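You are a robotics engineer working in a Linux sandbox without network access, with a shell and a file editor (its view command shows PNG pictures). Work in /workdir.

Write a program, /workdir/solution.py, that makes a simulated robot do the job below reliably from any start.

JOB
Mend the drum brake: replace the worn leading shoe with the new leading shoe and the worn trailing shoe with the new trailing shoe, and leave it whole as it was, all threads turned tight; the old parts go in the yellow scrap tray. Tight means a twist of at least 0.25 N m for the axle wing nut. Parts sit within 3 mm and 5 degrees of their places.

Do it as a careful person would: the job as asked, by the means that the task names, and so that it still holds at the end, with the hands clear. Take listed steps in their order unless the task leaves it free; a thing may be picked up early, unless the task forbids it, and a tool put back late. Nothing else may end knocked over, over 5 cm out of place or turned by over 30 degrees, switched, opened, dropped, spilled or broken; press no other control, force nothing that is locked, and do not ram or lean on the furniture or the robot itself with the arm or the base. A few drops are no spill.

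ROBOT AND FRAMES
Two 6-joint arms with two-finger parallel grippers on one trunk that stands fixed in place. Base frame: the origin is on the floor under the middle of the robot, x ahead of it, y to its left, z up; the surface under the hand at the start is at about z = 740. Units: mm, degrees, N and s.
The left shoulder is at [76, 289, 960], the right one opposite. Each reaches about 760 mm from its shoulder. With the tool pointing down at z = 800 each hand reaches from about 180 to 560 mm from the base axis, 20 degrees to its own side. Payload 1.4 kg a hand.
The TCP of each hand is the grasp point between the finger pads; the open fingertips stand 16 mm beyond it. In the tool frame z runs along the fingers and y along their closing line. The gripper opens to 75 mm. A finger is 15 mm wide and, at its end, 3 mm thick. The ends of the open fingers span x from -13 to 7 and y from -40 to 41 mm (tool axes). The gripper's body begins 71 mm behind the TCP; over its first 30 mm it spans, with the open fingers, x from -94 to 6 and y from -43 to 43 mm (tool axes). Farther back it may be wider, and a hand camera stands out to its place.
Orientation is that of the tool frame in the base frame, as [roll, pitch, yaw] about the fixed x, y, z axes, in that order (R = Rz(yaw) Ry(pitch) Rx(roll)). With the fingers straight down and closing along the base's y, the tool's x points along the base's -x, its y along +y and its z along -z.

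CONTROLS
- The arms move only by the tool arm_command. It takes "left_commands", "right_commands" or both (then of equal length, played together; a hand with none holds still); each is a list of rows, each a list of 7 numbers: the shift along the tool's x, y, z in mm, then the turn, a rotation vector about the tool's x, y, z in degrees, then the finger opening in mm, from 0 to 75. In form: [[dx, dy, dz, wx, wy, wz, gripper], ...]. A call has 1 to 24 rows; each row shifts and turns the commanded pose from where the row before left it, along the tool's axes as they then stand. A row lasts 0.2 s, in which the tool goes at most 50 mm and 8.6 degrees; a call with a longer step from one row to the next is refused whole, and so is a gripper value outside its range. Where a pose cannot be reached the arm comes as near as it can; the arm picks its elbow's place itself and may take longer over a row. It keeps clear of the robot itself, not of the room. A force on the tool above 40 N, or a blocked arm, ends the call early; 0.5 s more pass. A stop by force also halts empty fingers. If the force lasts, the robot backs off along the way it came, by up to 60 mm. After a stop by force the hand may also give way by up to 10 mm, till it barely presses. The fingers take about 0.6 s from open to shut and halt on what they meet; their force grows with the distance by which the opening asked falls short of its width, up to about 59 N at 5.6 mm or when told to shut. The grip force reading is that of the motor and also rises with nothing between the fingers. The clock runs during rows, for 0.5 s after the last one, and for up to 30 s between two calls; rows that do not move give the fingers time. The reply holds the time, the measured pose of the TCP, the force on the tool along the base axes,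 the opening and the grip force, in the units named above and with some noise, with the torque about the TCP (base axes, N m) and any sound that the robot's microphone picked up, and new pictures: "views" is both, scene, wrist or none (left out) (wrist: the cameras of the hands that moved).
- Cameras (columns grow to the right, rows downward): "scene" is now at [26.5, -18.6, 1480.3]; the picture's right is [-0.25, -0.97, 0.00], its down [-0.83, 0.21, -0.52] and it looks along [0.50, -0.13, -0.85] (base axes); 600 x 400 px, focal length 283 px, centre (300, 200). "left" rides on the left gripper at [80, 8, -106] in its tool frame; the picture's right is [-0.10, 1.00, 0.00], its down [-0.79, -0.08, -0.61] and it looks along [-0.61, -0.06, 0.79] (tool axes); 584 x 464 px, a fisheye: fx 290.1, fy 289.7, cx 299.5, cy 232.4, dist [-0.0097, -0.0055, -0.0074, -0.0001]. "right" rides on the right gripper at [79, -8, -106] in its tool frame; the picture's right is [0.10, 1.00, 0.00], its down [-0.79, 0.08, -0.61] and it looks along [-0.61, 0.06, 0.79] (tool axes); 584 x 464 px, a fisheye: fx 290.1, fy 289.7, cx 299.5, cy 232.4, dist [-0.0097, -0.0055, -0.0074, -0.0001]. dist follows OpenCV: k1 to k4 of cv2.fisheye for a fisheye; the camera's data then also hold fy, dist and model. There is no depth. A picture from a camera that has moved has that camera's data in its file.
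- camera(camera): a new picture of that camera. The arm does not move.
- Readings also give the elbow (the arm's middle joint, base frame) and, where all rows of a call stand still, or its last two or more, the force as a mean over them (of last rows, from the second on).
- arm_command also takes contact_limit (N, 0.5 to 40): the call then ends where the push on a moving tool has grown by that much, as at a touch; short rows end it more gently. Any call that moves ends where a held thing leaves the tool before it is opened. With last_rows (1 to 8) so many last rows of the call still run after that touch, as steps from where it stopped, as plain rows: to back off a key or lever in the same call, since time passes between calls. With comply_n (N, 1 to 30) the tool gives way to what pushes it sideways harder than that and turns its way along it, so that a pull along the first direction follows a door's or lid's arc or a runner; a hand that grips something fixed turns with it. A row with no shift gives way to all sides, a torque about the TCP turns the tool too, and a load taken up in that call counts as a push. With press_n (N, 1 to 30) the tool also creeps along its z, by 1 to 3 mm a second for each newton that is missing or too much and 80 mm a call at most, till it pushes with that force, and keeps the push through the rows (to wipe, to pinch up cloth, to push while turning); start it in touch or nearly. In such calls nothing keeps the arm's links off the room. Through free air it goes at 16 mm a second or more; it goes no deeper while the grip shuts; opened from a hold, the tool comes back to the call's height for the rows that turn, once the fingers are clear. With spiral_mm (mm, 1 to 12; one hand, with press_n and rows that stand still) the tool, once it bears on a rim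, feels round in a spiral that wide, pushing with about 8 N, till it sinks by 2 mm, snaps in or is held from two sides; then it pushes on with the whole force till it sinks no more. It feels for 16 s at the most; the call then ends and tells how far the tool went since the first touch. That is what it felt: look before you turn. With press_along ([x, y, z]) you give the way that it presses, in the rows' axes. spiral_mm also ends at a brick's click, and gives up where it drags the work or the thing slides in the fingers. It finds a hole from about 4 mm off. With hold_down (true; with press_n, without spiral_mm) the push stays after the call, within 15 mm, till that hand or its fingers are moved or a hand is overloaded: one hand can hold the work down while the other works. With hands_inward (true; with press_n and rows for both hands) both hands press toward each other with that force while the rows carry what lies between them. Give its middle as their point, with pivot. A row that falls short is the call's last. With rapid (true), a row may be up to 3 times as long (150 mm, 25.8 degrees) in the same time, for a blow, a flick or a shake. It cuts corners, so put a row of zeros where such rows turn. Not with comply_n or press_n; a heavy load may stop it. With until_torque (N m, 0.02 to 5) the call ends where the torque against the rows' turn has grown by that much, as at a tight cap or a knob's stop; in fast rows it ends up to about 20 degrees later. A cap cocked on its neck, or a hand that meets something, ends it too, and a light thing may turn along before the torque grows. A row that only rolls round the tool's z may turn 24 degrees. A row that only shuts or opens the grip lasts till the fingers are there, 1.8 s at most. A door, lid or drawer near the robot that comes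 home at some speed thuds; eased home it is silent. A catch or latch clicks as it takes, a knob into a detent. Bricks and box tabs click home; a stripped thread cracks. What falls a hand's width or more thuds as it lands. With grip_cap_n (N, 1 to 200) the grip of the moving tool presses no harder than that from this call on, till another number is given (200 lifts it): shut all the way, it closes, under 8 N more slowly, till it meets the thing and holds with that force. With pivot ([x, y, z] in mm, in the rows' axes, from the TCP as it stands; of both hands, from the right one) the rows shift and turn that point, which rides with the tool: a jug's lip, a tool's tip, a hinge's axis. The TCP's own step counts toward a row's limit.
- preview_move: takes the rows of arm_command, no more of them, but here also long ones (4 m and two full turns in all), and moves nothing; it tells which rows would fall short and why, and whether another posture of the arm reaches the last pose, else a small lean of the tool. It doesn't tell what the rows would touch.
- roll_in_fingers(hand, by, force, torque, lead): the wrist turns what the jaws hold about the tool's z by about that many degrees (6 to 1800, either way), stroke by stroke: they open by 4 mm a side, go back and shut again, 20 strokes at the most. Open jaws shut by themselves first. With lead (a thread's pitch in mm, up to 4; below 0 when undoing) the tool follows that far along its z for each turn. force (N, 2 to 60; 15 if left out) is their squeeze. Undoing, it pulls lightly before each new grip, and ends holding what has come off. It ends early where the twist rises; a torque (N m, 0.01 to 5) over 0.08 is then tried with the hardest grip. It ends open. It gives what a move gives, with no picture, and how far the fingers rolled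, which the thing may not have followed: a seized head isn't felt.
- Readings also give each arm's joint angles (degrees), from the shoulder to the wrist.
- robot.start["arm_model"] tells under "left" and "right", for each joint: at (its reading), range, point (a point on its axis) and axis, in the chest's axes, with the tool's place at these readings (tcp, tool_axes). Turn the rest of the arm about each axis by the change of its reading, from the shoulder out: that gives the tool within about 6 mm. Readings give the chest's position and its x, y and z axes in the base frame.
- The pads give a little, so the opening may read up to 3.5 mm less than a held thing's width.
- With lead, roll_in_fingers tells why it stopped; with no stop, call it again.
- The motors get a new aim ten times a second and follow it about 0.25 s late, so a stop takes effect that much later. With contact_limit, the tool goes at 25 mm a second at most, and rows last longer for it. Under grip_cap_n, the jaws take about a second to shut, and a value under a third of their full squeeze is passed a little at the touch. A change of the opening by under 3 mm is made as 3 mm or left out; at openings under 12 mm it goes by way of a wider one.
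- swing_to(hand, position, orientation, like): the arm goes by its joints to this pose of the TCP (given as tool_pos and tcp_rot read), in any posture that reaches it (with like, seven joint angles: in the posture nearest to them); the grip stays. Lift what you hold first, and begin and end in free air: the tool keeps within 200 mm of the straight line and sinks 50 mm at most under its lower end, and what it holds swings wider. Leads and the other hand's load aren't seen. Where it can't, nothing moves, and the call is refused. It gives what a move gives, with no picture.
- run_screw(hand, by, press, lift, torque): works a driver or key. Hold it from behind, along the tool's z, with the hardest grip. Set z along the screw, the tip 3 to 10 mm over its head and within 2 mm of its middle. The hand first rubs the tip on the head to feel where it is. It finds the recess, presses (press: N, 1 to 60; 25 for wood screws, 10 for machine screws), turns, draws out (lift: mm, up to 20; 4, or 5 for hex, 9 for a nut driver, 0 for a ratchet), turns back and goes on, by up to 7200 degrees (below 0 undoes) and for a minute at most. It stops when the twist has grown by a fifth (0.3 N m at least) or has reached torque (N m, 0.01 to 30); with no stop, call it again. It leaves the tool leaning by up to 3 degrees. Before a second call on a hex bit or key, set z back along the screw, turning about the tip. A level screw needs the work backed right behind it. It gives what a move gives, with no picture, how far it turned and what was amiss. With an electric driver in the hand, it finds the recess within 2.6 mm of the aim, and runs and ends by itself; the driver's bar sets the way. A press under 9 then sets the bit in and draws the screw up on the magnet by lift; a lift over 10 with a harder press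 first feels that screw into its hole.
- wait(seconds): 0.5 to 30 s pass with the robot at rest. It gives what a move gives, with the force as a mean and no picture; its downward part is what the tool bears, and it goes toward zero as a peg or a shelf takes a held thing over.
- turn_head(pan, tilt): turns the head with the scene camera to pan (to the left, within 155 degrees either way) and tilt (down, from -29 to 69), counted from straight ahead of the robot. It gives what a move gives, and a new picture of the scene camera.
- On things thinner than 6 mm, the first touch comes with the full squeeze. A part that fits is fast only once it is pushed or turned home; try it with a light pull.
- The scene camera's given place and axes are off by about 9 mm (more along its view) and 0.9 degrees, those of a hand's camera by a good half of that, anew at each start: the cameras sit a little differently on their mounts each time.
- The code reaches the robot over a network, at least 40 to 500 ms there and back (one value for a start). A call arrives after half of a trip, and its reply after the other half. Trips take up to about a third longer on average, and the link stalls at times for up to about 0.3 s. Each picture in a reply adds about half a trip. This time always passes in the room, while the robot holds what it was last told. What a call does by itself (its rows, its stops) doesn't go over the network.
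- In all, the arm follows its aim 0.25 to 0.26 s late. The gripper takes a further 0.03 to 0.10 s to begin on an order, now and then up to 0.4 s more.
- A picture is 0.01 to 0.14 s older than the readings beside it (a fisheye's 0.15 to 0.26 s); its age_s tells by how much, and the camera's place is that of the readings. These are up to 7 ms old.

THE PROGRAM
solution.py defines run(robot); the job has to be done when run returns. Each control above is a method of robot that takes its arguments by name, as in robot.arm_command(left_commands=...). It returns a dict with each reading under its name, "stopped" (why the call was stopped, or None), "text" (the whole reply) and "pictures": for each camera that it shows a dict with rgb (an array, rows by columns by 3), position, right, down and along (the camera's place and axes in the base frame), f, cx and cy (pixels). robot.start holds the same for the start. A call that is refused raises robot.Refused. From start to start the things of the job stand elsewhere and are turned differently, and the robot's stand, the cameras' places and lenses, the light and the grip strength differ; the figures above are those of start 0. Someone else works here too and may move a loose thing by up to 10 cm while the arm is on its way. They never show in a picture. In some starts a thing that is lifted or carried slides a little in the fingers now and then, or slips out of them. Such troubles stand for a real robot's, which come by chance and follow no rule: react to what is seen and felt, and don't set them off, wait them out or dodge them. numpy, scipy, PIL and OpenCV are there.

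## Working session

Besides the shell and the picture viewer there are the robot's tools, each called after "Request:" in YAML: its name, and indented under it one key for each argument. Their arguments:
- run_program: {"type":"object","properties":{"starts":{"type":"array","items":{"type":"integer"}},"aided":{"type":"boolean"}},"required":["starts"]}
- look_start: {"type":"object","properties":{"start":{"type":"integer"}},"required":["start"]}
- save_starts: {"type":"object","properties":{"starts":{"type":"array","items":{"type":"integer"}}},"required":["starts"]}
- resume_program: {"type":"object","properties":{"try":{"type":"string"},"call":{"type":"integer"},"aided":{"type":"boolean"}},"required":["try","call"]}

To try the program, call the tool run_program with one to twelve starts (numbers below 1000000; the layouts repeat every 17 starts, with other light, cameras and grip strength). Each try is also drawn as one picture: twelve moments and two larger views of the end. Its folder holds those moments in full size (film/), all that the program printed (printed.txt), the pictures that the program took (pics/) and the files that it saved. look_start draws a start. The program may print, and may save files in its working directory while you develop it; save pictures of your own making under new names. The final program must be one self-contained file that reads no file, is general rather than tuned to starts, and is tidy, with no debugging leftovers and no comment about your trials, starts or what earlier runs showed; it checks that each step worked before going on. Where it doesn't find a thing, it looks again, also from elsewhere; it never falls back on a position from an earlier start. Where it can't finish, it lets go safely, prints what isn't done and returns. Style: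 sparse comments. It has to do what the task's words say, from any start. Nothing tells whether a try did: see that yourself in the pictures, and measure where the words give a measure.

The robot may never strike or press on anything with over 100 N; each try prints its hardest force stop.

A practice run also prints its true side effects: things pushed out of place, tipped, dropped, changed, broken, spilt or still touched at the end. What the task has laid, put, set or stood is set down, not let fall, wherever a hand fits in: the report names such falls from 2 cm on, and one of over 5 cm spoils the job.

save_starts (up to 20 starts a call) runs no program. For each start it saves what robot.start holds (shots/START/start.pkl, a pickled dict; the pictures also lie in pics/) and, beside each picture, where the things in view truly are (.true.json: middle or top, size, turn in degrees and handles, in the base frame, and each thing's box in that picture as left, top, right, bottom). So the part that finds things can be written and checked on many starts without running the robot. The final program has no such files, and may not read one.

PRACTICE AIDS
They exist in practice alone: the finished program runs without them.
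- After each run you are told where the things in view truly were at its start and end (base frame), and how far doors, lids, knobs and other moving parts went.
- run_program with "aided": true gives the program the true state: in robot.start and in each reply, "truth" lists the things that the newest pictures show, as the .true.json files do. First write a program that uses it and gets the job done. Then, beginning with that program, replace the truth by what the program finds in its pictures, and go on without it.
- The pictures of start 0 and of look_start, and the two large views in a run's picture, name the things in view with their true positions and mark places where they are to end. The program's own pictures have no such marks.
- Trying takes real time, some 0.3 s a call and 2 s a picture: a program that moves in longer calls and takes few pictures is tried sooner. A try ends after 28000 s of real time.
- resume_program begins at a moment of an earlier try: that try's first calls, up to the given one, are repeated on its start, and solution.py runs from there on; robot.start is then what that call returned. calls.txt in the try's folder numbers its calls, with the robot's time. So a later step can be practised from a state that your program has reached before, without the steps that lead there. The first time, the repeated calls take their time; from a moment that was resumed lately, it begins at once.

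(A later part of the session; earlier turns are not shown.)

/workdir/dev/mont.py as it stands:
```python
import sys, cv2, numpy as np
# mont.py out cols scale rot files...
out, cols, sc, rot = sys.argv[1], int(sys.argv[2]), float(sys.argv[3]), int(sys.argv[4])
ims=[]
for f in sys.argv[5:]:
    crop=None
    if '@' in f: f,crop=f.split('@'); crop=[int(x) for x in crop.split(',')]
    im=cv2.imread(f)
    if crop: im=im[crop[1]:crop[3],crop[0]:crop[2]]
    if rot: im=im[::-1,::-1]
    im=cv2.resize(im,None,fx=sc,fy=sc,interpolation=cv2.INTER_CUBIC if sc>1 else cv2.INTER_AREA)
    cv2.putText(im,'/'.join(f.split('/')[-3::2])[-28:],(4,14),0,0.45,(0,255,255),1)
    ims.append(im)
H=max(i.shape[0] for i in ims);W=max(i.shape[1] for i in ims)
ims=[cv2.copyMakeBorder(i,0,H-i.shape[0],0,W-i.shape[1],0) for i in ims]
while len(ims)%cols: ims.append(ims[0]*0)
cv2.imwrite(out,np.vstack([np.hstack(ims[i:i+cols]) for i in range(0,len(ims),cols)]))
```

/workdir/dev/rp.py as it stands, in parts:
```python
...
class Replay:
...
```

Request:
run_program:
  starts: [300,301,302,303,304,305,306,307]
  aided: true

```text
start 300: the program ran to its end; ended at 727 s after 367 calls; force stops 0; side effects: none; picture: runs/031_start300/film.png
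truly, at the start (base frame, mm): brake back plate middle [520.0, 93.0, 798.0], turned -84.0 degrees; new leading shoe middle [474.0, 296.0, 758.0], turned -90.0 degrees; new trailing shoe middle [474.0, 378.0, 758.0], turned 90.0 degrees; brake drum middle [520.0, 93.0, 807.0], turned -84.0 degrees; axle wing nut middle [520.0, 93.0, 849.0], turned -84.0 degrees; tray top [525.0, -167.0, 744.0], turned -52.0 degrees; yellow scrap tray middle [525.0, -167.0, 757.0], turned -52.0 degrees; brake parts board middle [545.0, 392.0, 749.0], turned -90.0 degrees
truly, at the end (base frame, mm): 
5] @339
    width 7.3 @339
    slide [-0.4 -0.4 -2.6 -0.5 -0.6 -0.7] @339
   76 l held new trailing shoe sup 0.94 sh 0.75 d [-0.2 -0.1  0.3 -0.4  0.1 -0.1] at [509.9  85.8 166.9] [-0.9 -0.2  3.6] @342
   77 l see brake sup 0.88 sh 0.81 d [-0.5  0.  -1.7  0.   0.3 -0.2] at [509.   85.5   0. ] [-0.1  0.   5.8] @342
   78 l held new trailing shoe sup 0.93 sh 0.75 d [-0.2  0.1  0.2 -0.   0.  -0.3] at [508.3  86.1  79.9] [-0.2  0.   3.6] @345
   79 l see brake sup 0.91 sh 0.81 d [-0.8 -0.9  0.3 -0.2 -0.1 -0.1] at [508.9  85.4   0. ] [-0.2  0.   5.9] @345
    slide [-0.5 -0.4 -2.4 -1.  -0.5 -0.9] @345
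   80 l held new trailing shoe sup 0.92 sh 0.75 d [-0.  -0.   0.1 -0.1  0.1 -0. ] at [508.2  87.2  68.2] [-0.   0.1  3.9] @349
   81 l see brake sup 0.88 sh 0.87 d [ 0.1 -0.2  0.3 -0.1 -0.  -0. ] at [508.9  85.4   0. ] [-0.2  0.   5.9] @349
    height [-1.3  0.7 16.3] 0.35 @354
    height [0.4 1.8 9.1] 0.75 @355
    height [0.4 1.8 9.1] 0.75 @355
   82 l held new trailing shoe sup 0.92 sh 0.75 d [ 0.1 -0.2  0.9 -1.   0.2  0.2] at [508.5  87.4  44.9] [-1.1  0.1  4.1] @359
   83 l see brake sup 0.85 sh 0.94 d [ 0.2  0.4 -0.9 -0.2 -0.   0. ] at [508.9  85.5   0. ] [-0.1  0.   5.9] @359
    height [-0.2  0.2  0.6] 0.76 @359
   84 l see brake sup 0.90 sh 0.96 d [ 0.9  1.2  1.2  0.2 -0.   0.1] at [508.9  85.4   0. ] [-0.2  0.   5.9] @365
   85 l meas new trailing shoe sup 0.93 sh 0.89 d [-0.1  0.   0.2 -0.1 -0.1  0.1] @365
    seat [-0.1  0.  45.2 -0.1 -0.1  0.1] @365
STEP 8 refit the spring @365 t 719
    lean 20 @365
FAILED 8 refit the spring Trouble('the spring cannot be picked up') @365
    truth brake back plate [520.0, 93.0, 798.0] yaw -84.0 tilt 0 [740.0, 856.0]
    truth new leading shoe [474.0, 296.0, 758.0] yaw -90.0 tilt 0 [749.0, 767.0]
    truth new trailing shoe [474.0, 378.0, 758.0] yaw 90.0 tilt 180 [749.0, 767.0]
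    truth brake drum [352.0, 37.0, 770.0] yaw -102.0 tilt 0 [740.0, 800.0]
    truth axle wing nut [366.0, 162.0, 750.0] yaw 31.0 tilt 90 [738.0, 761.0]
    truth yellow scrap tray [525.0, -167.0, 757.0] yaw -52.0 tilt 0 [740.0, 775.0]
    truth brake parts board [545.0, 392.0, 749.0] yaw -90.0 tilt 0 [740.0, 759.0]
    truth drum brake leaflet [823.0, 146.0, 873.0] yaw -90.0 tilt 0 [740.0, 1005.0]
    truth red horseshoe spring [347.0, 276.0, 900.0] yaw -94.0 tilt 12 [889.0, 910.0]
    truth worn leading shoe [522.0, 67.0, 785.0] yaw -84.0 tilt 0 [776.0, 794.0]
    truth worn trailing shoe [516.0, 120.0, 785.0] yaw 96.0 tilt 180 [776.0, 794.0]

start 301: the program ran to its end; ended at 1123 s after 562 calls; force stops 0; side effects: none; picture: runs/031_start301/film.png
truly, at the start (base frame, mm): brake back plate middle [508.0, 35.0, 798.0], turned -81.0 degrees; new leading shoe middle [480.0, 259.0, 758.0], turned -91.0 degrees; new trailing shoe middle [481.0, 342.0, 758.0], turned 89.0 degrees; brake drum middle [508.0, 35.0, 807.0], turned -81.0 degrees; axle wing nut middle [508.0, 35.0, 849.0], turned -81.0 degrees; tray top [468.0, -204.0, 744.0], turned -115.0 degrees; yellow scrap tray middle [468.0, -204.0, 757.0], turned -115.0 degrees; brake parts board middle [551.0, 355.0, 749.0], turned -91.0 degrees
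truly, at the end (base frame, mm): brake back plate middle [508.0, 35.0, 798.0], turned -81.0 degrees; new leading shoe middle [408.0, 94.0, 749.0], turned 144.0 degrees; brake drum middle [508.0, 35.0, 807.0], turned -80.0 degrees; axle wing nut middle [508.0, 35.0, 858.0], turned 6.0 degrees; worn trailing shoe middle [486.0, -165.0, 753.0], turned 66.0 degrees; tray top [468.0, -204.0, 744.0], turned -115.0 degrees; yellow scrap tray middle [468.0, -204.0, 757.0], turned -115.0 degrees; drum brake leaflet middle [827.0, 94.0, 873.0], turned -92.0 degrees; brake parts board middle [551.0, 355.0, 749.0], turned -91.0 degrees
  124 l meas drum sup 0.96 sh 0.97 d [ 0.1 -0.1 -0.  -0.2 -0.3  0.5] @531
    seat [ 0.1 -0.1 37.  -0.2 -0.3  0.5] @531
STEP 10 put on the nut @531 t 1076
    lean 20 @531
   125 l see nut sup 0.80 sh 1.01 d [ 0.2 -2.3 -1.4  0.1 -0.1  0.4] at [343.1 232.3  -1.8] [  0.1   2.  166.5] @534
   126 l see nut sup 0.73 sh 1.00 d [-0.6  0.5 -0.5 -0.2  0.1  0. ] at [343.3 232.2  -2. ] [ -0.1   1.9 166.5] @538
   127 l held nut sup 0.69 sh 0.82 d [ -4.9   1.6  -2.5   1.4 -10.    0.3] at [341.8 232.6  16.9] [ -1.3   0.6 166.5] @545
    width 17.7 @545
    slide [ 1.   0.4  1.1  0.9  0.8 -0.4] @545
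   128 l held nut sup 0.69 sh 0.81 d [ 0.2 -0.3 -0.4  0.4  0.4  0.6] at [508.1  32.9 151. ] [ -0.7   1.4 179.8] @548
   129 l see brake sup 0.93 sh 0.81 d [ 0.3  0.3  0.6 -0.  -0.  -0.2] at [506.2  34.4  -0.2] [-0.1  0.1  9.4] @548
   130 l held nut sup 0.67 sh 0.82 d [-0.5  0.4  0.3  0.2  1.4 -0.9] at [507.3  35.  128.5] [ -1.8   0.2 178.4] @553
   131 l see brake sup 0.93 sh 0.85 d [ 0.3  0.2  0.2 -0.   0.   0. ] at [506.3  34.4  -0.2] [-0.1  0.1  9.4] @553
    slide [ 1.   0.3  1.   0.3  2.7 -0.5] @553
    INJECT nut-in [506.4  34.9 117.5] @555
    MISHAP injected @556
   132 l held nut sup 0.62 sh 0.65 d [ 7.4 -0.5 -8.2 -0.3  2.4  1.2] at [500.7  35.3 114. ] [   4.3    0.1 -179.4] @558
   133 l see brake sup 0.93 sh 0.92 d [-1.3 -1.3  0.2 -0.2  0.2 -0.1] at [506.3  34.3  -0.2] [-0.1  0.1  9.4] @562
   134 l meas nut sup 0.73 sh 1.00 d [ 0.  -0.2 -0.8 -0.7  0.2  6.4] @562
    seat [  0.    0.2 105.2  -0.4  -1.1 176.3] @562
    truth axle wing nut [508.0, 35.0, 858.0] yaw 6.0 tilt 0 [846.0, 870.0]
    truth brake back plate [508.0, 35.0, 798.0] yaw -81.0 tilt 0 [740.0, 856.0]
    truth new leading shoe [408.0, 94.0, 749.0] yaw 144.0 tilt 180 [740.0, 758.0]
    truth new trailing shoe [504.0, 60.0, 785.0] yaw 99.0 tilt 180 [776.0, 794.0]
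    truth brake drum [508.0, 35.0, 807.0] yaw -80.0 tilt 0 [777.0, 837.0]
    truth axle wing nut [508.0, 35.0, 858.0] yaw 6.0 tilt 0 [846.0, 870.0]
    truth yellow scrap tray [468.0, -204.0, 757.0] yaw -115.0 tilt 0 [740.0, 775.0]
    truth brake parts board [551.0, 355.0, 749.0] yaw -91.0 tilt 0 [740.0, 759.0]
    truth drum brake leaflet [827.0, 94.0, 873.0] yaw -92.0 tilt 0 [740.0, 1005.0]
    truth red horseshoe spring [512.0, 35.0, 785.0] yaw -80.0 tilt 0 [780.0, 791.0]
    truth worn leading shoe [513.0, 8.0, 785.0] yaw -79.0 tilt 0 [776.0, 794.0]
    truth worn trailing shoe [486.0, -165.0, 753.0] yaw 66.0 tilt 180 [744.0, 762.0]

start 302: the program ran to its end; ended at 695 s after 268 calls; force stops 0; side effects: br worn0 was dropped, not set down; picture: runs/031_start302/film.png
truly, at the start (base frame, mm): brake back plate middle [512.0, 18.0, 798.0], turned -95.0 degrees; new leading shoe middle [475.0, 196.0, 758.0], turned -90.0 degrees; new trailing shoe middle [475.0, 278.0, 758.0], turned 90.0 degrees; brake drum middle [512.0, 18.0, 807.0], turned -95.0 degrees; axle wing nut middle [512.0, 18.0, 849.0], turned -95.0 degrees; tray top [467.0, -282.0, 744.0], turned -59.0 degrees; yellow scrap tray middle [467.0, -282.0, 757.0], turned -59.0 degrees; brake parts board middle [545.0, 292.0, 749.0], turned -90.0 degrees
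truly, at the end (base frame, mm): brake back plate middle [512.0, 18.0, 798.0], turned -95.0 degrees; new leading shoe middle [475.0, 196.0, 758.0], turned -90.0 degrees; new trailing shoe middle [475.0, 278.0, 758.0], turned 90.0 degrees; red horseshoe spring middle [379.0, -112.0, 742.0], turned -60.0 degrees; brake drum middle [333.0, 17.0, 770.0], turned -81.0 degrees; axle wing nut middle [325.0, -182.0, 752.0], turned 23.0 degrees; worn leading shoe middle [468.0, -107.0, 764.0], turned 131.0 degrees; worn trailing shoe middle [514.0, 44.0, 785.0], turned 85.0 degrees; tray top [467.0, -282.0, 744.0], turned -59.0 degrees; yellow scrap tray middle [467.0, -282.0, 757.0], turned -59.0 degrees; brake parts board middle [545.0, 292.0, 749.0], turned -90.0 degrees
0.1 -6.2] @210
   39 r held spring sup 0.59 sh 0.85 d [-1.2 -1.1 -0.1  1.7 -1.1  1.7] at [518.7   9.4  67.3] [ 2.3  0.7 -5.2] @218
    width 44.9 @218
    place 0 0 12.18 28.7 @218
   40 r held spring sup 0.83 sh 0.97 d [-3.3  0.1 -1.1 -1.9 -1.3 -0.7] at [ 379.6 -122.4   26.9] [-5.  11.3 28.6] @222
   41 r see spring sup 0.96 sh 1.00 d [-0.5 -0.8 -2.9  0.5 -1.  -0.3] at [ 383.  -120.6    5.6] [-2.6 12.  28.7] @228
STEP 4 scrap the worn leading shoe @228 t 554
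    lean 20 @228
   42 r see brake sup 0.77 sh 0.96 d [-0.6 -0.5  0.3  0.   0.1  0.4] at [520.6  11.1  -0.2] [-0.  -0.1 -6.2] @231
   43 r see brake sup 0.74 sh 0.94 d [-0.3  1.   0.2  0.2  0.  -0.2] at [520.5  11.3  -0.2] [-0.  -0.  -6.2] @235
   44 r held worn leading shoe sup 0.79 sh 0.74 d [ 1.   0.9  0.   0.4  0.3 -1.3] at [520.   11.   67.9] [ 0.2  0.4 -7.1] @243
    width 7.3 @243
    slide [-2.3 -0.2 -3.6 -0.2 -0.5 -1.7] @243
  !! call 244 arm_command {'heard': 'thud'}
    INJECT worn leading shoe-out [ 493.7 -187.7  161.8] @244
    MISHAP injected @245
   45 r NOTHELD worn leading shoe sup 0.21 sh 1.00 d [-12.9   8.1  -0.9  -2.1  14.2  -0.1] at [ 492.  -187.2  160.9] [-1.7  1.2 16.3] @247
    search worn leading shoe NONE 13s @251
    search worn leading shoe NONE 16s @254
    search worn leading shoe NONE 20s @257
    search worn leading shoe NONE 17s @260
    search worn leading shoe NONE 18s @263
    search worn leading shoe NONE 16s @266
    truth worn leading shoe [468.0, -107.0, 764.0] yaw 131.0 tilt 90 [736.0, 791.0]
FAILED 4 scrap the worn leading shoe Trouble('the worn leading shoe was not found') @266
    truth brake back plate [512.0, 18.0, 798.0] yaw -95.0 tilt 0 [740.0, 856.0]
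    truth new leading shoe [475.0, 196.0, 758.0] yaw -90.0 tilt 0 [749.0, 767.0]
    truth new trailing shoe [475.0, 278.0, 758.0] yaw 90.0 tilt 180 [749.0, 767.0]
    truth brake drum [333.0, 17.0, 770.0] yaw -81.0 tilt 0 [740.0, 800.0]
    truth axle wing nut [325.0, -182.0, 752.0] yaw 23.0 tilt 0 [740.0, 764.0]
    truth yellow scrap tray [467.0, -282.0, 757.0] yaw -59.0 tilt 0 [740.0, 775.0]
    truth brake parts board [545.0, 292.0, 749.0] yaw -90.0 tilt 0 [740.0, 759.0]
    truth drum brake leaflet [815.0, 39.0, 873.0] yaw -92.0 tilt 0 [740.0, 1005.0]
    truth red horseshoe spring [379.0, -112.0, 742.0] yaw -60.0 tilt 12 [732.0, 752.0]
    truth worn leading shoe [468.0, -107.0, 764.0] yaw 131.0 tilt 90 [736.0, 791.0]
    truth worn trailing shoe [514.0, 44.0, 785.0] yaw 85.0 tilt 180 [776.0, 794.0]

start 303: the program ran to its end; ended at 706 s after 312 calls; force stops 0; side effects: none; picture: runs/031_start303/film.png
truly, at the start (base frame, mm): brake back plate middle [485.0, 27.0, 798.0], turned -90.0 degrees; new leading shoe middle [474.0, 196.0, 758.0], turned -90.0 degrees; new trailing shoe middle [474.0, 278.0, 758.0], turned 90.0 degrees; brake drum middle [485.0, 27.0, 807.0], turned -90.0 degrees; axle wing nut middle [485.0, 27.0, 849.0], turned -90.0 degrees; tray top [444.0, -267.0, 744.0], turned -120.0 degrees; yellow scrap tray middle [444.0, -267.0, 757.0], turned -120.0 degrees; brake parts board middle [545.0, 292.0, 749.0], turned -90.0 degrees
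truly, at the end (base frame, mm): brake back plate middle [485.0, 27.0, 798.0], turned -90.0 degrees; new leading shoe middle [471.0, 130.0, 759.0], turned 106.0 degrees; new trailing shoe middle [474.0, 278.0, 758.0], turned 90.0 degrees; red horseshoe spring middle [338.0, 89.0, 742.0], turned -128.0 degrees; brake drum middle [311.0, -40.0, 770.0], turned -112.0 degrees; axle wing nut middle [348.0, 189.0, 752.0], turned -21.0 degrees; worn leading shoe middle [418.0, -303.0, 753.0], turned -119.0 degrees; worn trailing shoe middle [484.0, 53.0, 785.0], turned 90.0 degrees; tray top [444.0, -267.0, 744.0], turned -120.0 degrees; yellow scrap tray middle [444.0, -267.0, 757.0], turned -120.0 degrees; brake parts board middle [545.0, 292.0, 749.0], turned -90.0 degrees
 [ -1.1  -0.2 -29.9] @272
    MISHAP the worn leading shoe has slid in the fingers @272
STEP 5 fit the new leading shoe @273 t 560
    lean 20 @274
   53 l see new leading shoe sup 0.91 sh 1.00 d [ 2.3 -1.   1.3  0.2  0.1 -0.2] at [461.5 223.3  14.8] [-0.1 -0.4 -0.5] @277
   54 l see new leading shoe sup 0.93 sh 0.90 d [-0.4  0.8  1.6  0.3  0.3 -0. ] at [461.5 223.7  15.3] [ 0.2 -0.2 -0.5] @282
   55 l held new leading shoe sup 0.92 sh 0.74 d [ 2.  -1.3  0.7  1.1 -0.2 -2. ] at [462.6 222.   41.2] [ 1.5  0.  -2.6] @290
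    width 7.4 @290
    slide [-2.   0.5 -3.1  0.6 -0.5 -2.3] @290
  !! call 291 arm_command {'heard': 'thud'}
    INJECT new leading shoe-in [475.3  25.4 169.1] @291
    MISHAP injected @292
   56 l NOTHELD new leading shoe sup 0.50 sh 0.69 d [ -5.7 -10.8   4.4   2.5  34.6  -1.3] at [475.1  25.4 169.1] [-0.5 -0.6  1.5] @294
   57 l see brake sup 0.66 sh 0.99 d [ 2.2 -3.  -0.7  0.4  0.3  0.2] at [473.3  28.4  -0.3] [ 0.2  0.  -0.6] @298
   58 l meas new leading shoe sup 0.22 sh 0.91 d [-2.6 -4.   3.9 -7.5 -0.6  7.3] @298
    seat None @298
    search new leading shoe NONE 25s @301
    search new leading shoe NONE 32s @304
    search new leading shoe NONE 27s @307
    search new leading shoe [ 414.9 -280.   753.8   -0.8   -0.2  -29.8] 31s @310
   59 l see new leading shoe sup 0.87 sh 1.00 d [ 0.6 -0.9 -0.8 -0.2 -0.   0. ] at [ 415.  -281.1   13.3] [ -1.   -0.2 -29.7] @310
    truth new leading shoe [471.0, 130.0, 759.0] yaw 106.0 tilt 177 [748.0, 771.0]
    lean 20 @310
FAILED 5 fit the new leading shoe Trouble('the new leading shoe cannot be picked up') @310
    truth brake back plate [485.0, 27.0, 798.0] yaw -90.0 tilt 0 [740.0, 856.0]
    truth new leading shoe [471.0, 130.0, 759.0] yaw 106.0 tilt 177 [748.0, 771.0]
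    truth new trailing shoe [474.0, 278.0, 758.0] yaw 90.0 tilt 180 [749.0, 767.0]
    truth brake drum [311.0, -40.0, 770.0] yaw -112.0 tilt 0 [740.0, 800.0]
    truth axle wing nut [348.0, 189.0, 752.0] yaw -21.0 tilt 0 [740.0, 764.0]
    truth yellow scrap tray [444.0, -267.0, 757.0] yaw -120.0 tilt 0 [740.0, 775.0]
    truth brake parts board [545.0, 292.0, 749.0] yaw -90.0 tilt 0 [740.0, 759.0]
    truth drum brake leaflet [824.0, 61.0, 873.0] yaw -90.0 tilt 0 [740.0, 1005.0]
    truth red horseshoe spring [338.0, 89.0, 742.0] yaw -128.0 tilt 12 [732.0, 752.0]
    truth worn leading shoe [418.0, -303.0, 753.0] yaw -119.0 tilt 0 [744.0, 762.0]
    truth worn trailing shoe [484.0, 53.0, 785.0] yaw 90.0 tilt 180 [776.0, 794.0]

start 304: the program ran to its end; ended at 623 s after 281 calls; force stops 0; side effects: none; picture: runs/031_start304/film.png
truly, at the start (base frame, mm): brake back plate middle [495.0, -56.0, 798.0], turned -86.0 degrees; new leading shoe middle [475.0, 146.0, 758.0], turned -90.0 degrees; new trailing shoe middle [475.0, 228.0, 758.0], turned 90.0 degrees; brake drum middle [495.0, -56.0, 807.0], turned -86.0 degrees; axle wing nut middle [495.0, -56.0, 849.0], turned -86.0 degrees; tray top [481.0, -296.0, 744.0], turned -78.0 degrees; yellow scrap tray middle [481.0, -296.0, 757.0], turned -78.0 degrees; brake parts board middle [545.0, 242.0, 749.0], turned -90.0 degrees
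truly, at the end (base frame, mm): brake back plate middle [495.0, -56.0, 798.0], turned -86.0 degrees; new leading shoe middle [496.0, -89.0, 793.0], turned -86.0 degrees; new trailing shoe middle [475.0, 228.0, 758.0], turned 90.0 degrees; red horseshoe spring middle [337.0, -178.0, 742.0], turned -67.0 degrees; brake drum middle [319.0, -50.0, 770.0], turned -71.0 degrees; axle wing nut middle [344.0, -279.0, 752.0], turned 4.0 degrees; worn leading shoe middle [489.0, -339.0, 753.0], turned -77.0 degrees; worn trailing shoe middle [493.0, -30.0, 785.0], turned 94.0 degrees; tray top [481.0, -296.0, 744.0], turned -78.0 degrees; yellow scrap tray middle [481.0, -296.0, 757.0], turned -78.0 degrees; brake parts board middle [545.0, 242.0, 749.0], turned -90.0 degrees
 [-0.3 -0.3  0.  -0.3  0.3 -0.1] at [ 481.4 -313.4   34.4] [-0.4  0.1 11.9] @247
   50 r see worn leading shoe sup 0.85 sh 0.88 d [ 2.   0.3 -1.9 -0.7 -0.4  0.1] at [ 482.6 -312.5   12.2] [-0.7 -0.4 12. ] @253
STEP 5 fit the new leading shoe @253 t 568
    lean 24 @254
   51 l see new leading shoe sup 0.89 sh 1.00 d [ 2.7 -2.5  2.3 -0.2 -0.  -0.1] at [475.1 174.2  14.9] [-0.  -0.3 -0.4] @257
   52 l see new leading shoe sup 0.90 sh 0.92 d [-0.8  0.2  1.1  0.4  0.1  0. ] at [475.4 174.2  15.2] [ 0.2 -0.2 -0.3] @261
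   53 l held new leading shoe sup 0.91 sh 0.79 d [-0.  -1.   0.6  0.6 -0.1  0.1] at [475.5 172.5  41.9] [ 1.   0.  -0.3] @268
    width 7.5 @268
    slide [-1.6  0.5 -1.8  0.4 -0.4 -0.3] @268
   54 l held new leading shoe sup 0.84 sh 0.79 d [ 0.   0.1  0.   0.  -0.3  0.3] at [498.  -61.3 162.2] [-4.9 -4.7  5.6] @271
   55 l see brake sup 0.85 sh 0.76 d [ 1.1  1.7  1.3 -0.2  0.1  0.3] at [496.8 -56.   -0.5] [ 0.1 -0.1  3.8] @271
    INJECT new leading shoe-in [497.  -60.5  81.6] @272
    MISHAP injected @273
   56 l NOTHELD new leading shoe sup 0.36 sh 0.83 d [ -2.7  -2.4  -8.4  -7.6 -23.8   0.7] at [497.1 -60.2  81.7] [-1.3 -1.   5.8] @275
   57 l see brake sup 0.68 sh 0.99 d [-1.5  0.1 -1.4 -0.   0.2 -0.2] at [496.7 -56.1  -0.5] [ 0.1 -0.   3.9] @279
   58 l meas new leading shoe sup 0.53 sh 0.89 d [-2.2 -4.  11.5  7.3 -2.6 -2.9] @279
    seat [-2.2 -4.  56.5  7.3 -2.6 -2.9] @279
    truth new leading shoe [496.0, -89.0, 793.0] yaw -86.0 tilt 20 [771.0, 814.0]
    lean 24 @279
FAILED 5 fit the new leading shoe Trouble('the new leading shoe is out of reach') @279
    truth brake back plate [495.0, -56.0, 798.0] yaw -86.0 tilt 0 [740.0, 856.0]
    truth new leading shoe [496.0, -89.0, 793.0] yaw -86.0 tilt 20 [771.0, 814.0]
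    truth new trailing shoe [475.0, 228.0, 758.0] yaw 90.0 tilt 180 [749.0, 767.0]
    truth brake drum [319.0, -50.0, 770.0] yaw -71.0 tilt 0 [740.0, 800.0]
    truth axle wing nut [344.0, -279.0, 752.0] yaw 4.0 tilt 0 [740.0, 764.0]
    truth yellow scrap tray [481.0, -296.0, 757.0] yaw -78.0 tilt 0 [740.0, 775.0]
    truth brake parts board [545.0, 242.0, 749.0] yaw -90.0 tilt 0 [740.0, 759.0]
    truth drum brake leaflet [830.0, -9.0, 873.0] yaw -91.0 tilt 0 [740.0, 1005.0]
    truth red horseshoe spring [337.0, -178.0, 742.0] yaw -67.0 tilt 12 [732.0, 752.0]
    truth worn leading shoe [489.0, -339.0, 753.0] yaw -77.0 tilt 0 [744.0, 762.0]
    truth worn trailing shoe [493.0, -30.0, 785.0] yaw 94.0 tilt 180 [776.0, 794.0]

start 305: the program ran to its end; ended at 1002 s after 518 calls; force stops 0; side effects: none; picture: runs/031_start305/film.png
truly, at the start (base frame, mm): brake back plate middle [524.0, 70.0, 798.0], turned -86.0 degrees; new leading shoe middle [475.0, 246.0, 758.0], turned -90.0 degrees; new trailing shoe middle [475.0, 328.0, 758.0], turned 90.0 degrees; brake drum middle [524.0, 70.0, 807.0], turned -86.0 degrees; axle wing nut middle [524.0, 70.0, 849.0], turned -86.0 degrees; tray top [487.0, -157.0, 744.0], turned -101.0 degrees; yellow scrap tray middle [487.0, -157.0, 757.0], turned -101.0 degrees; brake parts board middle [545.0, 342.0, 749.0], turned -90.0 degrees
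truly, at the end (base frame, mm): brake back plate middle [524.0, 70.0, 798.0], turned -86.0 degrees; brake drum middle [524.0, 70.0, 807.0], turned -86.0 degrees; axle wing nut middle [260.0, -143.0, 752.0], turned -62.0 degrees; worn leading shoe middle [472.0, -198.0, 753.0], turned -98.0 degrees; worn trailing shoe middle [493.0, -120.0, 753.0], turned 75.0 degrees; tray top [487.0, -157.0, 744.0], turned -101.0 degrees; brake parts board middle [545.0, 342.0, 749.0], turned -90.0 degrees; yellow scrap tray middle [487.0, -157.0, 757.0], turned -101.0 degrees
31.8  67.7 118.3] [  4.  -37.3   0.5] @482
    truth axle wing nut [542.0, 71.0, 856.0] yaw 10.0 tilt 63 [829.0, 883.0]
    lean 20 @482
    slide [-4.2 -0.3  2.3  1.4 37.4 -2.9] @482
    place 0 0 17.49 -14.83 @482
   121 l held nut sup 0.75 sh 0.40 d [ 3.9 -0.7  2.4 -0.1 27.3 -3.6] at [348.4 207.3  36.2] [  4.1  27.  -21. ] @492
    MISHAP the left hand is held up @494
   122 l held nut sup 0.45 sh 0.40 d [-0.6 -0.   1.4 -0.5 -1.2  1.2] at [335.7 210.2  26.4] [ -1.2   5.8 -15.7] @496
    truth axle wing nut [343.0, 207.0, 762.0] yaw -24.0 tilt 73 [735.0, 789.0]
    lean 20 @496
    slide [ 5.9  0.3  3.4  1.2  6.3 -3.8] @496
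    place 0 0 13.79 1.24 @496
   123 l held nut sup 0.74 sh 0.35 d [-0.1 -0.1 -0.1  0.1  0.6 -0.5] at [345.9 290.1  26.9] [ 0.2  0.1 -2.6] @506
    MISHAP the nut does not come down @507
   124 l held nut sup 0.78 sh 0.38 d [ 0.3  0.1 -1.4 -2.2  0.9  2.4] at [330.6 289.1   8. ] [-2.6  3.3  0.2] @509
    truth axle wing nut [344.0, 288.0, 755.0] yaw 0.0 tilt 32 [731.0, 778.0]
    lean 20 @509
    slide [ 5.8  0.2  2.  -0.2  4.8 -1.4] @509
    place 0 0 15.2 -64.47 @509
   125 l held nut sup 0.67 sh 0.35 d [ 0.3  0.2  0.5 -0.2 -1.2  0.4] at [ 251.4 -131.7   20.5] [ -0.7  -0.6 -65.6] @513
    MISHAP the nut does not come down @514
   126 l held nut sup 0.69 sh 0.33 d [ 0.2 -1.8 -0.8 -1.5  0.8 -3.1] at [ 249.9 -132.6   11.1] [ -1.1   1.3 -69.1] @516
    truth axle wing nut [263.0, -149.0, 755.0] yaw -64.0 tilt 29 [732.0, 777.0]
    lean 20 @516
    slide [ 6.2  1.3  1.4 -2.6  5.2 -3.5] @516
FAILED 10 put on the nut Trouble('there is no room for the nut') @516
    truth brake back plate [524.0, 70.0, 798.0] yaw -86.0 tilt 0 [740.0, 856.0]
    truth new leading shoe [526.0, 43.0, 785.0] yaw -85.0 tilt 0 [776.0, 794.0]
    truth new trailing shoe [521.0, 97.0, 785.0] yaw 94.0 tilt 180 [776.0, 794.0]
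    truth brake drum [524.0, 70.0, 807.0] yaw -86.0 tilt 0 [777.0, 837.0]
    truth axle wing nut [260.0, -143.0, 752.0] yaw -62.0 tilt 0 [740.0, 764.0]
    truth yellow scrap tray [487.0, -157.0, 757.0] yaw -101.0 tilt 0 [740.0, 775.0]
    truth brake parts board [545.0, 342.0, 749.0] yaw -90.0 tilt 0 [740.0, 759.0]
    truth drum brake leaflet [819.0, 92.0, 873.0] yaw -90.0 tilt 0 [740.0, 1005.0]
    truth worn leading shoe [472.0, -198.0, 753.0] yaw -98.0 tilt 0 [744.0, 762.0]
    truth worn trailing shoe [493.0, -120.0, 753.0] yaw 75.0 tilt 180 [744.0, 762.0]
    truth red horseshoe spring [527.0, 70.0, 785.0] yaw -85.0 tilt 0 [780.0, 791.0]

start 306: the program ran to its end; ended at 1002 s after 545 calls; force stops 0; side effects: none; picture: runs/031_start306/film.png
truly, at the start (base frame, mm): brake back plate middle [492.0, -31.0, 798.0], turned -92.0 degrees; new leading shoe middle [475.0, 146.0, 758.0], turned -90.0 degrees; new trailing shoe middle [475.0, 228.0, 758.0], turned 90.0 degrees; brake drum middle [492.0, -31.0, 807.0], turned -92.0 degrees; axle wing nut middle [492.0, -31.0, 849.0], turned -92.0 degrees; tray top [490.0, -319.0, 744.0], turned -117.0 degrees; yellow scrap tray middle [490.0, -319.0, 757.0], turned -117.0 degrees; brake parts board middle [545.0, 242.0, 749.0], turned -90.0 degrees
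truly, at the end (base frame, mm): brake back plate middle [492.0, -31.0, 798.0], turned -92.0 degrees; new leading shoe middle [491.0, -58.0, 785.0], turned -91.0 degrees; new trailing shoe middle [493.0, -4.0, 785.0], turned 88.0 degrees; red horseshoe spring middle [496.0, -31.0, 785.0], turned -91.0 degrees; brake drum middle [492.0, -30.0, 807.0], turned -91.0 degrees; axle wing nut middle [492.0, -31.0, 858.0], turned 63.0 degrees; worn leading shoe middle [470.0, -354.0, 753.0], turned -116.0 degrees; worn trailing shoe middle [504.0, -282.0, 753.0], turned 63.0 degrees; tray top [490.0, -319.0, 744.0], turned -117.0 degrees; yellow scrap tray middle [490.0, -319.0, 757.0], turned -117.0 degrees; brake parts board middle [545.0, 242.0, 749.0], turned -90.0 degrees; drum brake leaflet middle [818.0, -96.0, 873.0], turned -91.0 degrees
2 -0.2] at [ 352.  -271.1   -0.9] [  -0.2   -1.1 -172.8] @516
   129 r held nut sup 0.66 sh 0.84 d [-0.4 -0.6  0.4 -1.1  0.8 -0.9] at [ 351.5 -271.    18.6] [   0.7    0.7 -173.7] @522
    width 17.9 @522
    slide [ 2.2  0.   0.6  0.9  1.  -1.4] @522
   130 r held nut sup 0.82 sh 0.85 d [ 0.1 -0.4 -0.3 -1.1 -0.9  0.7] at [496.4 -37.2 151.7] [  -1.5    0.5 -118.4] @525
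   131 r see brake sup 0.88 sh 0.93 d [-1.   2.   0.4  0.   0.1  0.4] at [495.3 -37.1  -0.1] [-0.   0.1 -2.3] @525
   132 r held nut sup 0.78 sh 0.84 d [-0.1  0.  -0.1  0.  -0.3 -0.2] at [495.9 -34.8 130.6] [  -0.5   -0.1 -118.8] @529
   133 r see brake sup 0.83 sh 0.93 d [ 0.6 -0.5  0.3 -0.  -0.  -0. ] at [495.3 -37.1  -0.1] [-0.   0.1 -2.3] @529
    slide [ 2.3 -0.2  0.1  2.1 -0.1 -1.2] @529
   134 r held nut sup 0.70 sh 0.83 d [ 0.3 -0.4  0.2 -0.8  1.  -0.4] at [495.5 -35.4 120.3] [   0.6    1.4 -119.3] @533
   135 r see brake sup 0.81 sh 0.92 d [ 0.5 -0.8 -0.3 -0.1 -0.  -0.1] at [495.3 -37.1  -0.1] [-0.1  0.1 -2.3] @533
    height [ 2.4 -1.5  1.1] 0.96 @536
    height [ 2.4 -1.5  1.1] 0.96 @536
   136 r held nut sup 0.75 sh 0.83 d [ 0.3 -0.4  0.2 -2.1 -0.1  0.2] at [493.3 -37.1 106.4] [  -2.1    2.4 -118.7] @540
   137 r see brake sup 0.79 sh 0.93 d [-0.9  0.6 -0.3  0.   0.   0. ] at [495.3 -37.1  -0.1] [-0.1  0.1 -2.3] @540
    height [ 2.6 -0.8  0.8] 2.58 @540
   138 r see brake sup 0.83 sh 0.91 d [ 0.6 -0.5  0.4  0.1 -0.  -0. ] at [495.3 -37.1  -0.1] [-0.   0.1 -2.3] @545
   139 r meas nut sup 0.71 sh 1.00 d [ 0.3  0.4 -0.2 -0.  -0.2  2. ] @545
    seat [   0.2   -0.4  105.8   -0.2   -0.1 -114.6] @545
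    truth brake back plate [492.0, -31.0, 798.0] yaw -92.0 tilt 0 [740.0, 856.0]
    truth new leading shoe [491.0, -58.0, 785.0] yaw -91.0 tilt 0 [776.0, 794.0]
    truth new trailing shoe [493.0, -4.0, 785.0] yaw 88.0 tilt 180 [776.0, 794.0]
    truth brake drum [492.0, -30.0, 807.0] yaw -91.0 tilt 0 [777.0, 837.0]
    truth axle wing nut [492.0, -31.0, 858.0] yaw 63.0 tilt 0 [846.0, 870.0]
    truth yellow scrap tray [490.0, -319.0, 757.0] yaw -117.0 tilt 0 [740.0, 775.0]
    truth brake parts board [545.0, 242.0, 749.0] yaw -90.0 tilt 0 [740.0, 759.0]
    truth drum brake leaflet [818.0, -96.0, 873.0] yaw -91.0 tilt 0 [740.0, 1005.0]
    truth red horseshoe spring [496.0, -31.0, 785.0] yaw -91.0 tilt 0 [780.0, 791.0]
    truth worn leading shoe [470.0, -354.0, 753.0] yaw -116.0 tilt 0 [744.0, 762.0]
    truth worn trailing shoe [504.0, -282.0, 753.0] yaw 63.0 tilt 180 [744.0, 762.0]

start 307: the program ran to its end; ended at 1245 s after 587 calls; force stops 0; side effects: none; picture: runs/031_start307/film.png
truly, at the start (base frame, mm): brake back plate middle [521.0, 19.0, 798.0], turned -84.0 degrees; new leading shoe middle [475.0, 196.0, 758.0], turned -90.0 degrees; new trailing shoe middle [475.0, 278.0, 758.0], turned 90.0 degrees; brake drum middle [521.0, 19.0, 807.0], turned -84.0 degrees; axle wing nut middle [521.0, 19.0, 849.0], turned -84.0 degrees; tray top [480.0, -281.0, 744.0], turned -68.0 degrees; yellow scrap tray middle [480.0, -281.0, 757.0], turned -68.0 degrees; brake parts board middle [545.0, 292.0, 749.0], turned -90.0 degrees
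truly, at the end (base frame, mm): brake back plate middle [521.0, 18.0, 798.0], turned -84.0 degrees; brake drum middle [521.0, 18.0, 807.0], turned -85.0 degrees; axle wing nut middle [275.0, 216.0, 748.0], turned 57.0 degrees; worn leading shoe middle [493.0, -322.0, 753.0], turned -68.0 degrees; worn trailing shoe middle [464.0, -244.0, 753.0], turned 112.0 degrees; tray top [480.0, -281.0, 744.0], turned -68.0 degrees; yellow scrap tray middle [480.0, -281.0, 757.0], turned -68.0 degrees; brake parts board middle [548.0, 291.0, 749.0], turned -90.0 degrees
lace 0 0 50.19 24.84 @548
    stray 13 [ 334.6  233.3  746.2   14.4 -139.4    5.2] 40.0 11.81 @548
   127 l see nut sup 0.77 sh 1.00 d [-1.7 -1.  -4.2 -1.1  0.2  0.5] at [311.6 228.   -0.2] [-63.3  69.5 -46.7] @551
   128 l MISS nut sup 0.52 sh 1.00 d [-2.8 -3.5 -3.7 -0.4 -0.2  0.9] at [311.6 228.   -0.2] [-63.3  69.5 -46.7] @554
    search nut [312.9 226.5 746.  -61.9  70.1 -44.7] 10s @557
    search nut [312.5 227.9 740.7 -61.5  69.2 -47.2] 7s @561
   129 l see nut sup 0.80 sh 0.99 d [ 0.4  0.9  0.4  0.8  0.1 -0.2] at [312.8 227.9  -0. ] [-61.   68.8 -47.8] @561
    MISHAP the nut was not where it had been @561
    lean 24 @562
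    place 0 15 53.44 39.28 @562
    stray 13 [ 334.9  232.3  751.2   14.8 -144.4    4.7] 35.0 11.7 @562
   130 l see nut sup 0.81 sh 1.00 d [-1.  -0.3 -1.2 -1.1  0.1  0. ] at [312.6 227.8   0.3] [-61.9  69.2 -47.4] @565
   131 l see nut sup 0.63 sh 1.00 d [-2.8 -2.9 -4.1 -0.5 -0.4  1. ] at [311.7 228.    2.3] [-62.2  70.2 -45.3] @568
    MISHAP the grip on the nut is wrong @574
    lean 22 @575
    place 0 -180 50.49 -66.93 @575
    stray 12 [ 334.4  232.9  749.5   14.9 -139.3    5.4] 40.0 12.22 @575
   132 l MISS nut sup 0.00 sh 1.00 d [ 0.1 -0.   0.  -0.  -0.  -0. ] at [311.7 228.    2.3] [-62.2  70.2 -45.3] @578
    search nut NONE 11s @581
    search nut [188.6 312.8 733.2  -0.3   0.5 -89.4] 13s @584
   133 l see nut sup 0.65 sh 0.81 d [-0.  -0.2 -2.  -0.2 -0.1 -0.6] at [188.4 312.7  -7.6] [ -0.5   0.5 -89.9] @584
    MISHAP the nut was not where it had been @584
    lean 22 @585
FAILED 10 put on the nut Trouble('the nut cannot be picked up') @585
    truth brake back plate [521.0, 18.0, 798.0] yaw -84.0 tilt 0 [740.0, 856.0]
    truth new leading shoe [523.0, -8.0, 785.0] yaw -84.0 tilt 0 [776.0, 794.0]
    truth new trailing shoe [518.0, 44.0, 785.0] yaw 96.0 tilt 180 [776.0, 794.0]
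    truth brake drum [521.0, 18.0, 807.0] yaw -85.0 tilt 0 [777.0, 837.0]
    truth axle wing nut [275.0, 216.0, 748.0] yaw 57.0 tilt 126 [734.0, 763.0]
    truth yellow scrap tray [480.0, -281.0, 757.0] yaw -68.0 tilt 0 [740.0, 775.0]
    truth brake parts board [548.0, 291.0, 749.0] yaw -90.0 tilt 0 [740.0, 759.0]
    truth drum brake leaflet [810.0, 23.0, 873.0] yaw -89.0 tilt 0 [740.0, 1005.0]
    truth red horseshoe spring [524.0, 18.0, 785.0] yaw -85.0 tilt 0 [780.0, 791.0]
    truth worn leading shoe [493.0, -322.0, 753.0] yaw -68.0 tilt 0 [744.0, 762.0]
    truth worn trailing shoe [464.0, -244.0, 753.0] yaw 112.0 tilt 180 [744.0, 762.0]
```

```bash
cd /workdir; for s in 300 301 302 303 304 305 306 307; do echo "== $s"; awk '/INJECT/{p=1} /^STEP/{p=0} p' runs/031_start$s/printed.txt | grep -E "INJECT|MISHAP|search|stray|FAILED|seat|^    truth" | grep -v injected | awk '/FAILED/{print; exit} {print}' | sed 's/^ *//; s/  */ /g; s/\[ /[/g' | cut -c1-105 | head -14 | tr '\n' ';'; echo; done
```

```text
== 300
INJECT spring-out [332.1 271. 106.4] @211;search spring [339.6 267.4 740.1 -1.9 -178.9 -2.7] 6s @218;search spring [339.7 267.9 740.9 -2.3 -179.1 -2.8] 5s @222;truth red horseshoe spring [347.0, 276.0, 900.0] yaw -94.0 tilt 12 [889.0, 910.0];INJECT worn leading shoe-out [516.1 -184.9 36.8] @244;search worn leading shoe [518.8 -198.8 748.4 1.6 -0.1 45.3] 12s @251;truth worn leading shoe [522.0, 67.0, 785.0] yaw -84.0 tilt 0 [776.0, 794.0];
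== 301
INJECT worn leading shoe-out [457.5 -220.2 37.5] @249;search worn leading shoe [455.9 -221.1 747.4 -0.9 -0.6 -29.2] 9s @256;truth worn leading shoe [448.0, -240.0, 753.0] yaw -118.0 tilt 0 [744.0, 762.0];INJECT worn trailing shoe-out [472.1 -193.2 28.3] @393;search worn trailing shoe [471.4 -194.7 744.9 -0.2 -2.1 -23.9] 14s @400;truth worn trailing shoe [486.0, -165.0, 753.0] yaw 66.0 tilt 180 [744.0, 762.0];INJECT nut-in [506.4 34.9 117.5] @555;seat [0. 0.2 105.2 -0.4 -1.1 176.3] @562;truth axle wing nut [508.0, 35.0, 858.0] yaw 6.0 tilt 0 [846.0, 870.0];truth brake back plate [508.0, 35.0, 798.0] yaw -81.0 tilt 0 [740.0, 856.0];truth new leading shoe [408.0, 94.0, 749.0] yaw 144.0 tilt 180 [740.0, 758.0];truth new trailing shoe [504.0, 60.0, 785.0] yaw 99.0 tilt 180 [776.0, 794.0];truth brake drum [508.0, 35.0, 807.0] yaw -80.0 tilt 0 [777.0, 837.0];truth axle wing nut [508.0, 35.0, 858.0] yaw 6.0 tilt 0 [846.0, 870.0];
== 302
INJECT worn leading shoe-out [493.7 -187.7 161.8] @244;search worn leading shoe NONE 13s @251;search worn leading shoe NONE 16s @254;search worn leading shoe NONE 20s @257;search worn leading shoe NONE 17s @260;search worn leading shoe NONE 18s @263;search worn leading shoe NONE 16s @266;truth worn leading shoe [468.0, -107.0, 764.0] yaw 131.0 tilt 90 [736.0, 791.0];FAILED 4 scrap the worn leading shoe Trouble('the worn leading shoe was not found') @266;
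== 303
INJECT worn leading shoe-out [479.5 28.7 172.4] @242;seat [0.9 -3.6 45.6 2.3 -5.6 -5.5] @249;truth worn leading shoe [483.0, -2.0, 793.0] yaw -90.0 tilt 18 [771.0, 814.0];MISHAP the worn leading shoe has slid in the fingers @272;INJECT new leading shoe-in [475.3 25.4 169.1] @291;seat None @298;search new leading shoe NONE 25s @301;search new leading shoe NONE 32s @304;search new leading shoe NONE 27s @307;search new leading shoe [414.9 -280. 753.8 -0.8 -0.2 -29.8] 31s @310;truth new leading shoe [471.0, 130.0, 759.0] yaw 106.0 tilt 177 [748.0, 771.0];FAILED 5 fit the new leading shoe Trouble('the new leading shoe cannot be picked up') @310;
== 304
INJECT new leading shoe-in [497. -60.5 81.6] @272;seat [-2.2 -4. 56.5 7.3 -2.6 -2.9] @279;truth new leading shoe [496.0, -89.0, 793.0] yaw -86.0 tilt 20 [771.0, 814.0];FAILED 5 fit the new leading shoe Trouble('the new leading shoe is out of reach') @279;
== 305
INJECT drum-out [358.2 60.4 23.4] @197;search drum [345.6 71.4 737.7 -0. 0.6 -9.4] 3s @204;truth brake drum [345.0, 68.0, 770.0] yaw -98.0 tilt 0 [740.0, 800.0];truth drum brake leaflet [819.0, 92.0, 873.0] yaw -90.0 tilt 0 [740.0, 1005.0];INJECT worn leading shoe-out [482.3 -179.3 37. ] @253;search worn leading shoe [476.2 -178.2 747.1 -1.2 -1.6 -8.9] 12s @260;truth worn leading shoe [472.0, -198.0, 753.0] yaw -98.0 tilt 0 [744.0, 762.0];INJECT nut-in [529.4 66.3 118.9] @479;truth axle wing nut [542.0, 71.0, 856.0] yaw 10.0 tilt 63 [829.0, 883.0];MISHAP the left hand is held up @494;truth axle wing nut [343.0, 207.0, 762.0] yaw -24.0 tilt 73 [735.0, 789.0];MISHAP the nut does not come down @507;truth axle wing nut [344.0, 288.0, 755.0] yaw 0.0 tilt 32 [731.0, 778.0];MISHAP the nut does not come down @514;
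== 306
INJECT drum-out [329.1 -18.4 24.1] @195;search drum [319.9 -30. 739. -0.3 0.1 12.5] 3s @202;truth brake drum [317.0, -26.0, 770.0] yaw -77.0 tilt 0 [740.0, 800.0];truth drum brake leaflet [818.0, -96.0, 873.0] yaw -91.0 tilt 0 [740.0, 1005.0];INJECT new trailing shoe-in [488.7 39.3 166.8] @342;search new trailing shoe [465.1 142.1 757.1 1. -0.9 -22.7] 34s @349;truth new trailing shoe [471.0, 171.0, 758.0] yaw 69.0 tilt 180 [749.0, 767.0];seat [-0. -0.1 45.4 -0.5 -0.1 0.1] @392;INJECT drum-in [325.9 -22.8 14.5] @463;search drum [331.8 -20.1 739.9 -0.4 0.3 12.1] 4s @470;truth brake drum [331.0, -14.0, 770.0] yaw -77.0 tilt 0 [740.0, 800.0];truth drum brake leaflet [818.0, -96.0, 873.0] yaw -91.0 tilt 0 [740.0, 1005.0];seat [-0.1 0. 37. 0. 0.1 0.2] @509;
== 307
INJECT nut-out [343.7 210.1 96.5] @169;search nut [311.7 300.6 748.5 -70.9 61.2 -32. ] 10s @176;search nut [314.7 299.5 743.9 -70.5 60.6 -32.8] 8s @180;truth axle wing nut [314.0, 312.0, 750.0] yaw 118.0 tilt 90 [733.0, 766.0];INJECT new trailing shoe-in [532.1 9.5 171.4] @355;seat None @362;search new trailing shoe [528.5 21.7 801.5 -16.4 -6.9 3.9] 21s @365;truth new trailing shoe [518.0, 53.0, 793.0] yaw 93.0 tilt 160 [771.0, 815.0];seat [0.1 0. 45.7 -0.5 -0.3 0.4] @414;INJECT drum-in [539.7 3.3 134.7] @472;seat [-0.6 0.4 37.6 0.1 0.1 -0.1] @479;truth brake drum [521.0, 18.0, 807.0] yaw -85.0 tilt 0 [777.0, 837.0];truth drum brake leaflet [810.0, 23.0, 873.0] yaw -89.0 tilt 0 [740.0, 1005.0];
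```

```bash
cd /workdir; awk '/^STEP 5/{p=1} /^STEP 6/{p=0} p' runs/031_start301/printed.txt | cut -c1-150 | head -24; grep -h "left the tool" runs/031_*/printed.txt | grep MISHAP; python3 - <<'E'
import glob,os,pickle
exec(open('/workdir/dev/rp.py').read())
def pics(run):
    r=Replay(run,0); return r.files
for run,cs in (('031_start302',(251,254,257)),('031_start303',(298,301,304)),('031_start304',(279,)),('031_start307',(551,554,565,568))):
    f=pics(run); print(run,[os.path.basename(f[c]) for c in cs])
E
```

```text
STEP 5 fit the new leading shoe @256 t 521
    lean 20 @257
   51 l see new leading shoe sup 0.88 sh 1.00 d [ 0.4 -0.7  0.4  0.3  0.5 -0. ] at [477.8 286.3  14.9] [-0.1 -0.1 -0.9] @260
   52 l see new leading shoe sup 0.93 sh 0.89 d [-0.5 -0.5  1.5  0.3  0.2 -0. ] at [477.7 286.4  15.3] [ 0.   0.1 -0.9] @263
   53 l held new leading shoe sup 0.90 sh 0.75 d [ 0.  -0.3  0.4  0.8 -0.5  0.5] at [477.5 285.3  40.7] [ 0.9  0.  -0.5] @270
    width 7.5 @270
    slide [-0.8  0.5 -2.2  1.1  0.   0.2] @270
  !! call 271 arm_command {'stopped': 'stopped in row 12 (left hand): the held thing left the tool; the commanded pose is now the measured one'}
    MISHAP stopped in row 12 (left hand): the held thing left the tool; the commanded pose is now the measured one @271
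   54 l NOTHELD new leading shoe sup 0.53 sh 0.70 d [-2.9 -8.6 -2.7  9.5 35.6 -0.5] at [506.4  35.  165.6] [-1.9 -2.  10.8] @273
   55 l see brake sup 0.66 sh 0.99 d [-1.3  1.5 -0.8  0.2  0.3  0.1] at [507.3  34.7  -0.2] [0.1 0.  9.1] @277
   56 l meas new leading shoe sup 0.22 sh 0.88 d [-1.  -2.   2.3 -0.7  2.8 -6.8] @277
    seat None @277
    search new leading shoe NONE 19s @280
    search new leading shoe NONE 28s @283
    search new leading shoe NONE 31s @286
    search new leading shoe [ 459.6 -221.1  752.9   -0.9   -0.5  -28.7] 31s @289
   57 l see new leading shoe sup 0.85 sh 1.00 d [ 0.5 -0.6 -0.6 -0.3 -0.3  0.2] at [ 459.7 -221.8   12.4] [ -1.3  -0.7 -28.5] @289
    truth new leading shoe [408.0, 94.0, 749.0] yaw 144.0 tilt 180 [740.0, 758.0]
    lean 20 @289
    place 0 0 39.23 -30.97 @289
    stray 2 [ 415.5 -241.2  769.2   69.9  124.8  -25.4] 40.0 -58.53 @289
   58 l see new leading shoe sup 0.75 sh 0.86 d [ 2.3 -0.5  3.9  0.1 -0.4  0.4] at [ 459.8 -223.1   13.8] [ -1.7  -0.8 -28.2] @292
   59 l see new leading shoe sup 0.79 sh 0.97 d [-0.8  1.6  1.8  0.2  0.4 -0.2] at [ 459.6 -222.    14.2] [ -1.3  -0.5 -28.4] @296
    MISHAP stopped in row 11 (left hand): the held thing left the tool; the commanded pose is now the measured one @161
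    MISHAP stopped in row 12 (left hand): the held thing left the tool; the commanded pose is now the measured one @271
031_start302 ['291_right.png', '295_right.png', '298_right.png']
031_start303 ['339_left.png', '342_left.png', '346_left.png']
031_start304 ['321_left.png']
031_start307 ['605_left.png', '608_left.png', '619_left.png', '623_left.png']
```

```bash
cd /workdir; python3 dev/mont.py /tmp/m.png 3 0.9 1 runs/031_start302/pics/295_right.png runs/031_start303/pics/346_left.png runs/031_start304/pics/321_left.png runs/031_start307/pics/608_left.png runs/031_start307/pics/623_left.png runs/031_start307/pics/6[3-4]*_left.png 2>&1 | tail -2; ls runs/031_start307/pics | tail -5; grep -n -A12 "tool.*@161" runs/031_*/printed.txt | grep -v "!!" | cut -c1-190 | head -16
```

```text
633_left.png
636_left.json
636_left.png
639_left.json
639_left.png
runs/031_start300/printed.txt:74:    MISHAP stopped in row 11 (left hand): the held thing left the tool; the commanded pose is now the measured one @161
runs/031_start300/printed.txt-75-   30 l NOTHELD nut sup 0.35 sh 0.49 d [ 1.2 -1.2  1.  -3.4  0.3 -1.9] at [333.6 251.  145.9] [  0.5   0.3 -10.4] @163
runs/031_start300/printed.txt-76-    search nut [ 344.8  163.9  745.7  -39.3  113.4 -118.8] 9s @167
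runs/031_start300/printed.txt-77-    search nut [ 345.1  164.2  748.2  -38.3  112.2 -115. ] 8s @171
runs/031_start300/printed.txt-78-   31 l see nut sup 0.79 sh 1.00 d [-0.2  0.7  0.3 -0.3 -0.2  0.6] at [345.2 164.1   7.7] [ -37.9  112.3 -114.3] @171
runs/031_start300/printed.txt-79-    truth axle wing nut [366.0, 162.0, 750.0] yaw 31.0 tilt 90 [738.0, 761.0]
runs/031_start300/printed.txt-80-STEP 2 take off the drum @171 t 372
runs/031_start300/printed.txt-81-    lean 20 @171
runs/031_start300/printed.txt-82-   32 l see brake sup 0.96 sh 0.89 d [-0.6 -1.1 -0.1  0.   0.1  0. ] at [508.5  84.4  -0.1] [-0.1 -0.   5.4] @174
runs/031_start300/printed.txt-83-   33 l see brake sup 0.94 sh 0.93 d [-0.5 -0.3 -0.1  0.   0.  -0. ] at [508.4  84.3  -0.1] [-0.1 -0.   5.5] @177
runs/031_start300/printed.txt-84-   34 l held drum sup 0.79 sh 0.90 d [-0.2 -0.1  0.1 -0.1 -0.1  0.1] at [508.2  84.2 124. ] [-0.3 -0.3  5.5] @186
runs/031_start300/printed.txt-85-    width 53.5 @186
runs/031_start300/printed.txt-86-    place 0 0 19.66 -44.01 @186
```

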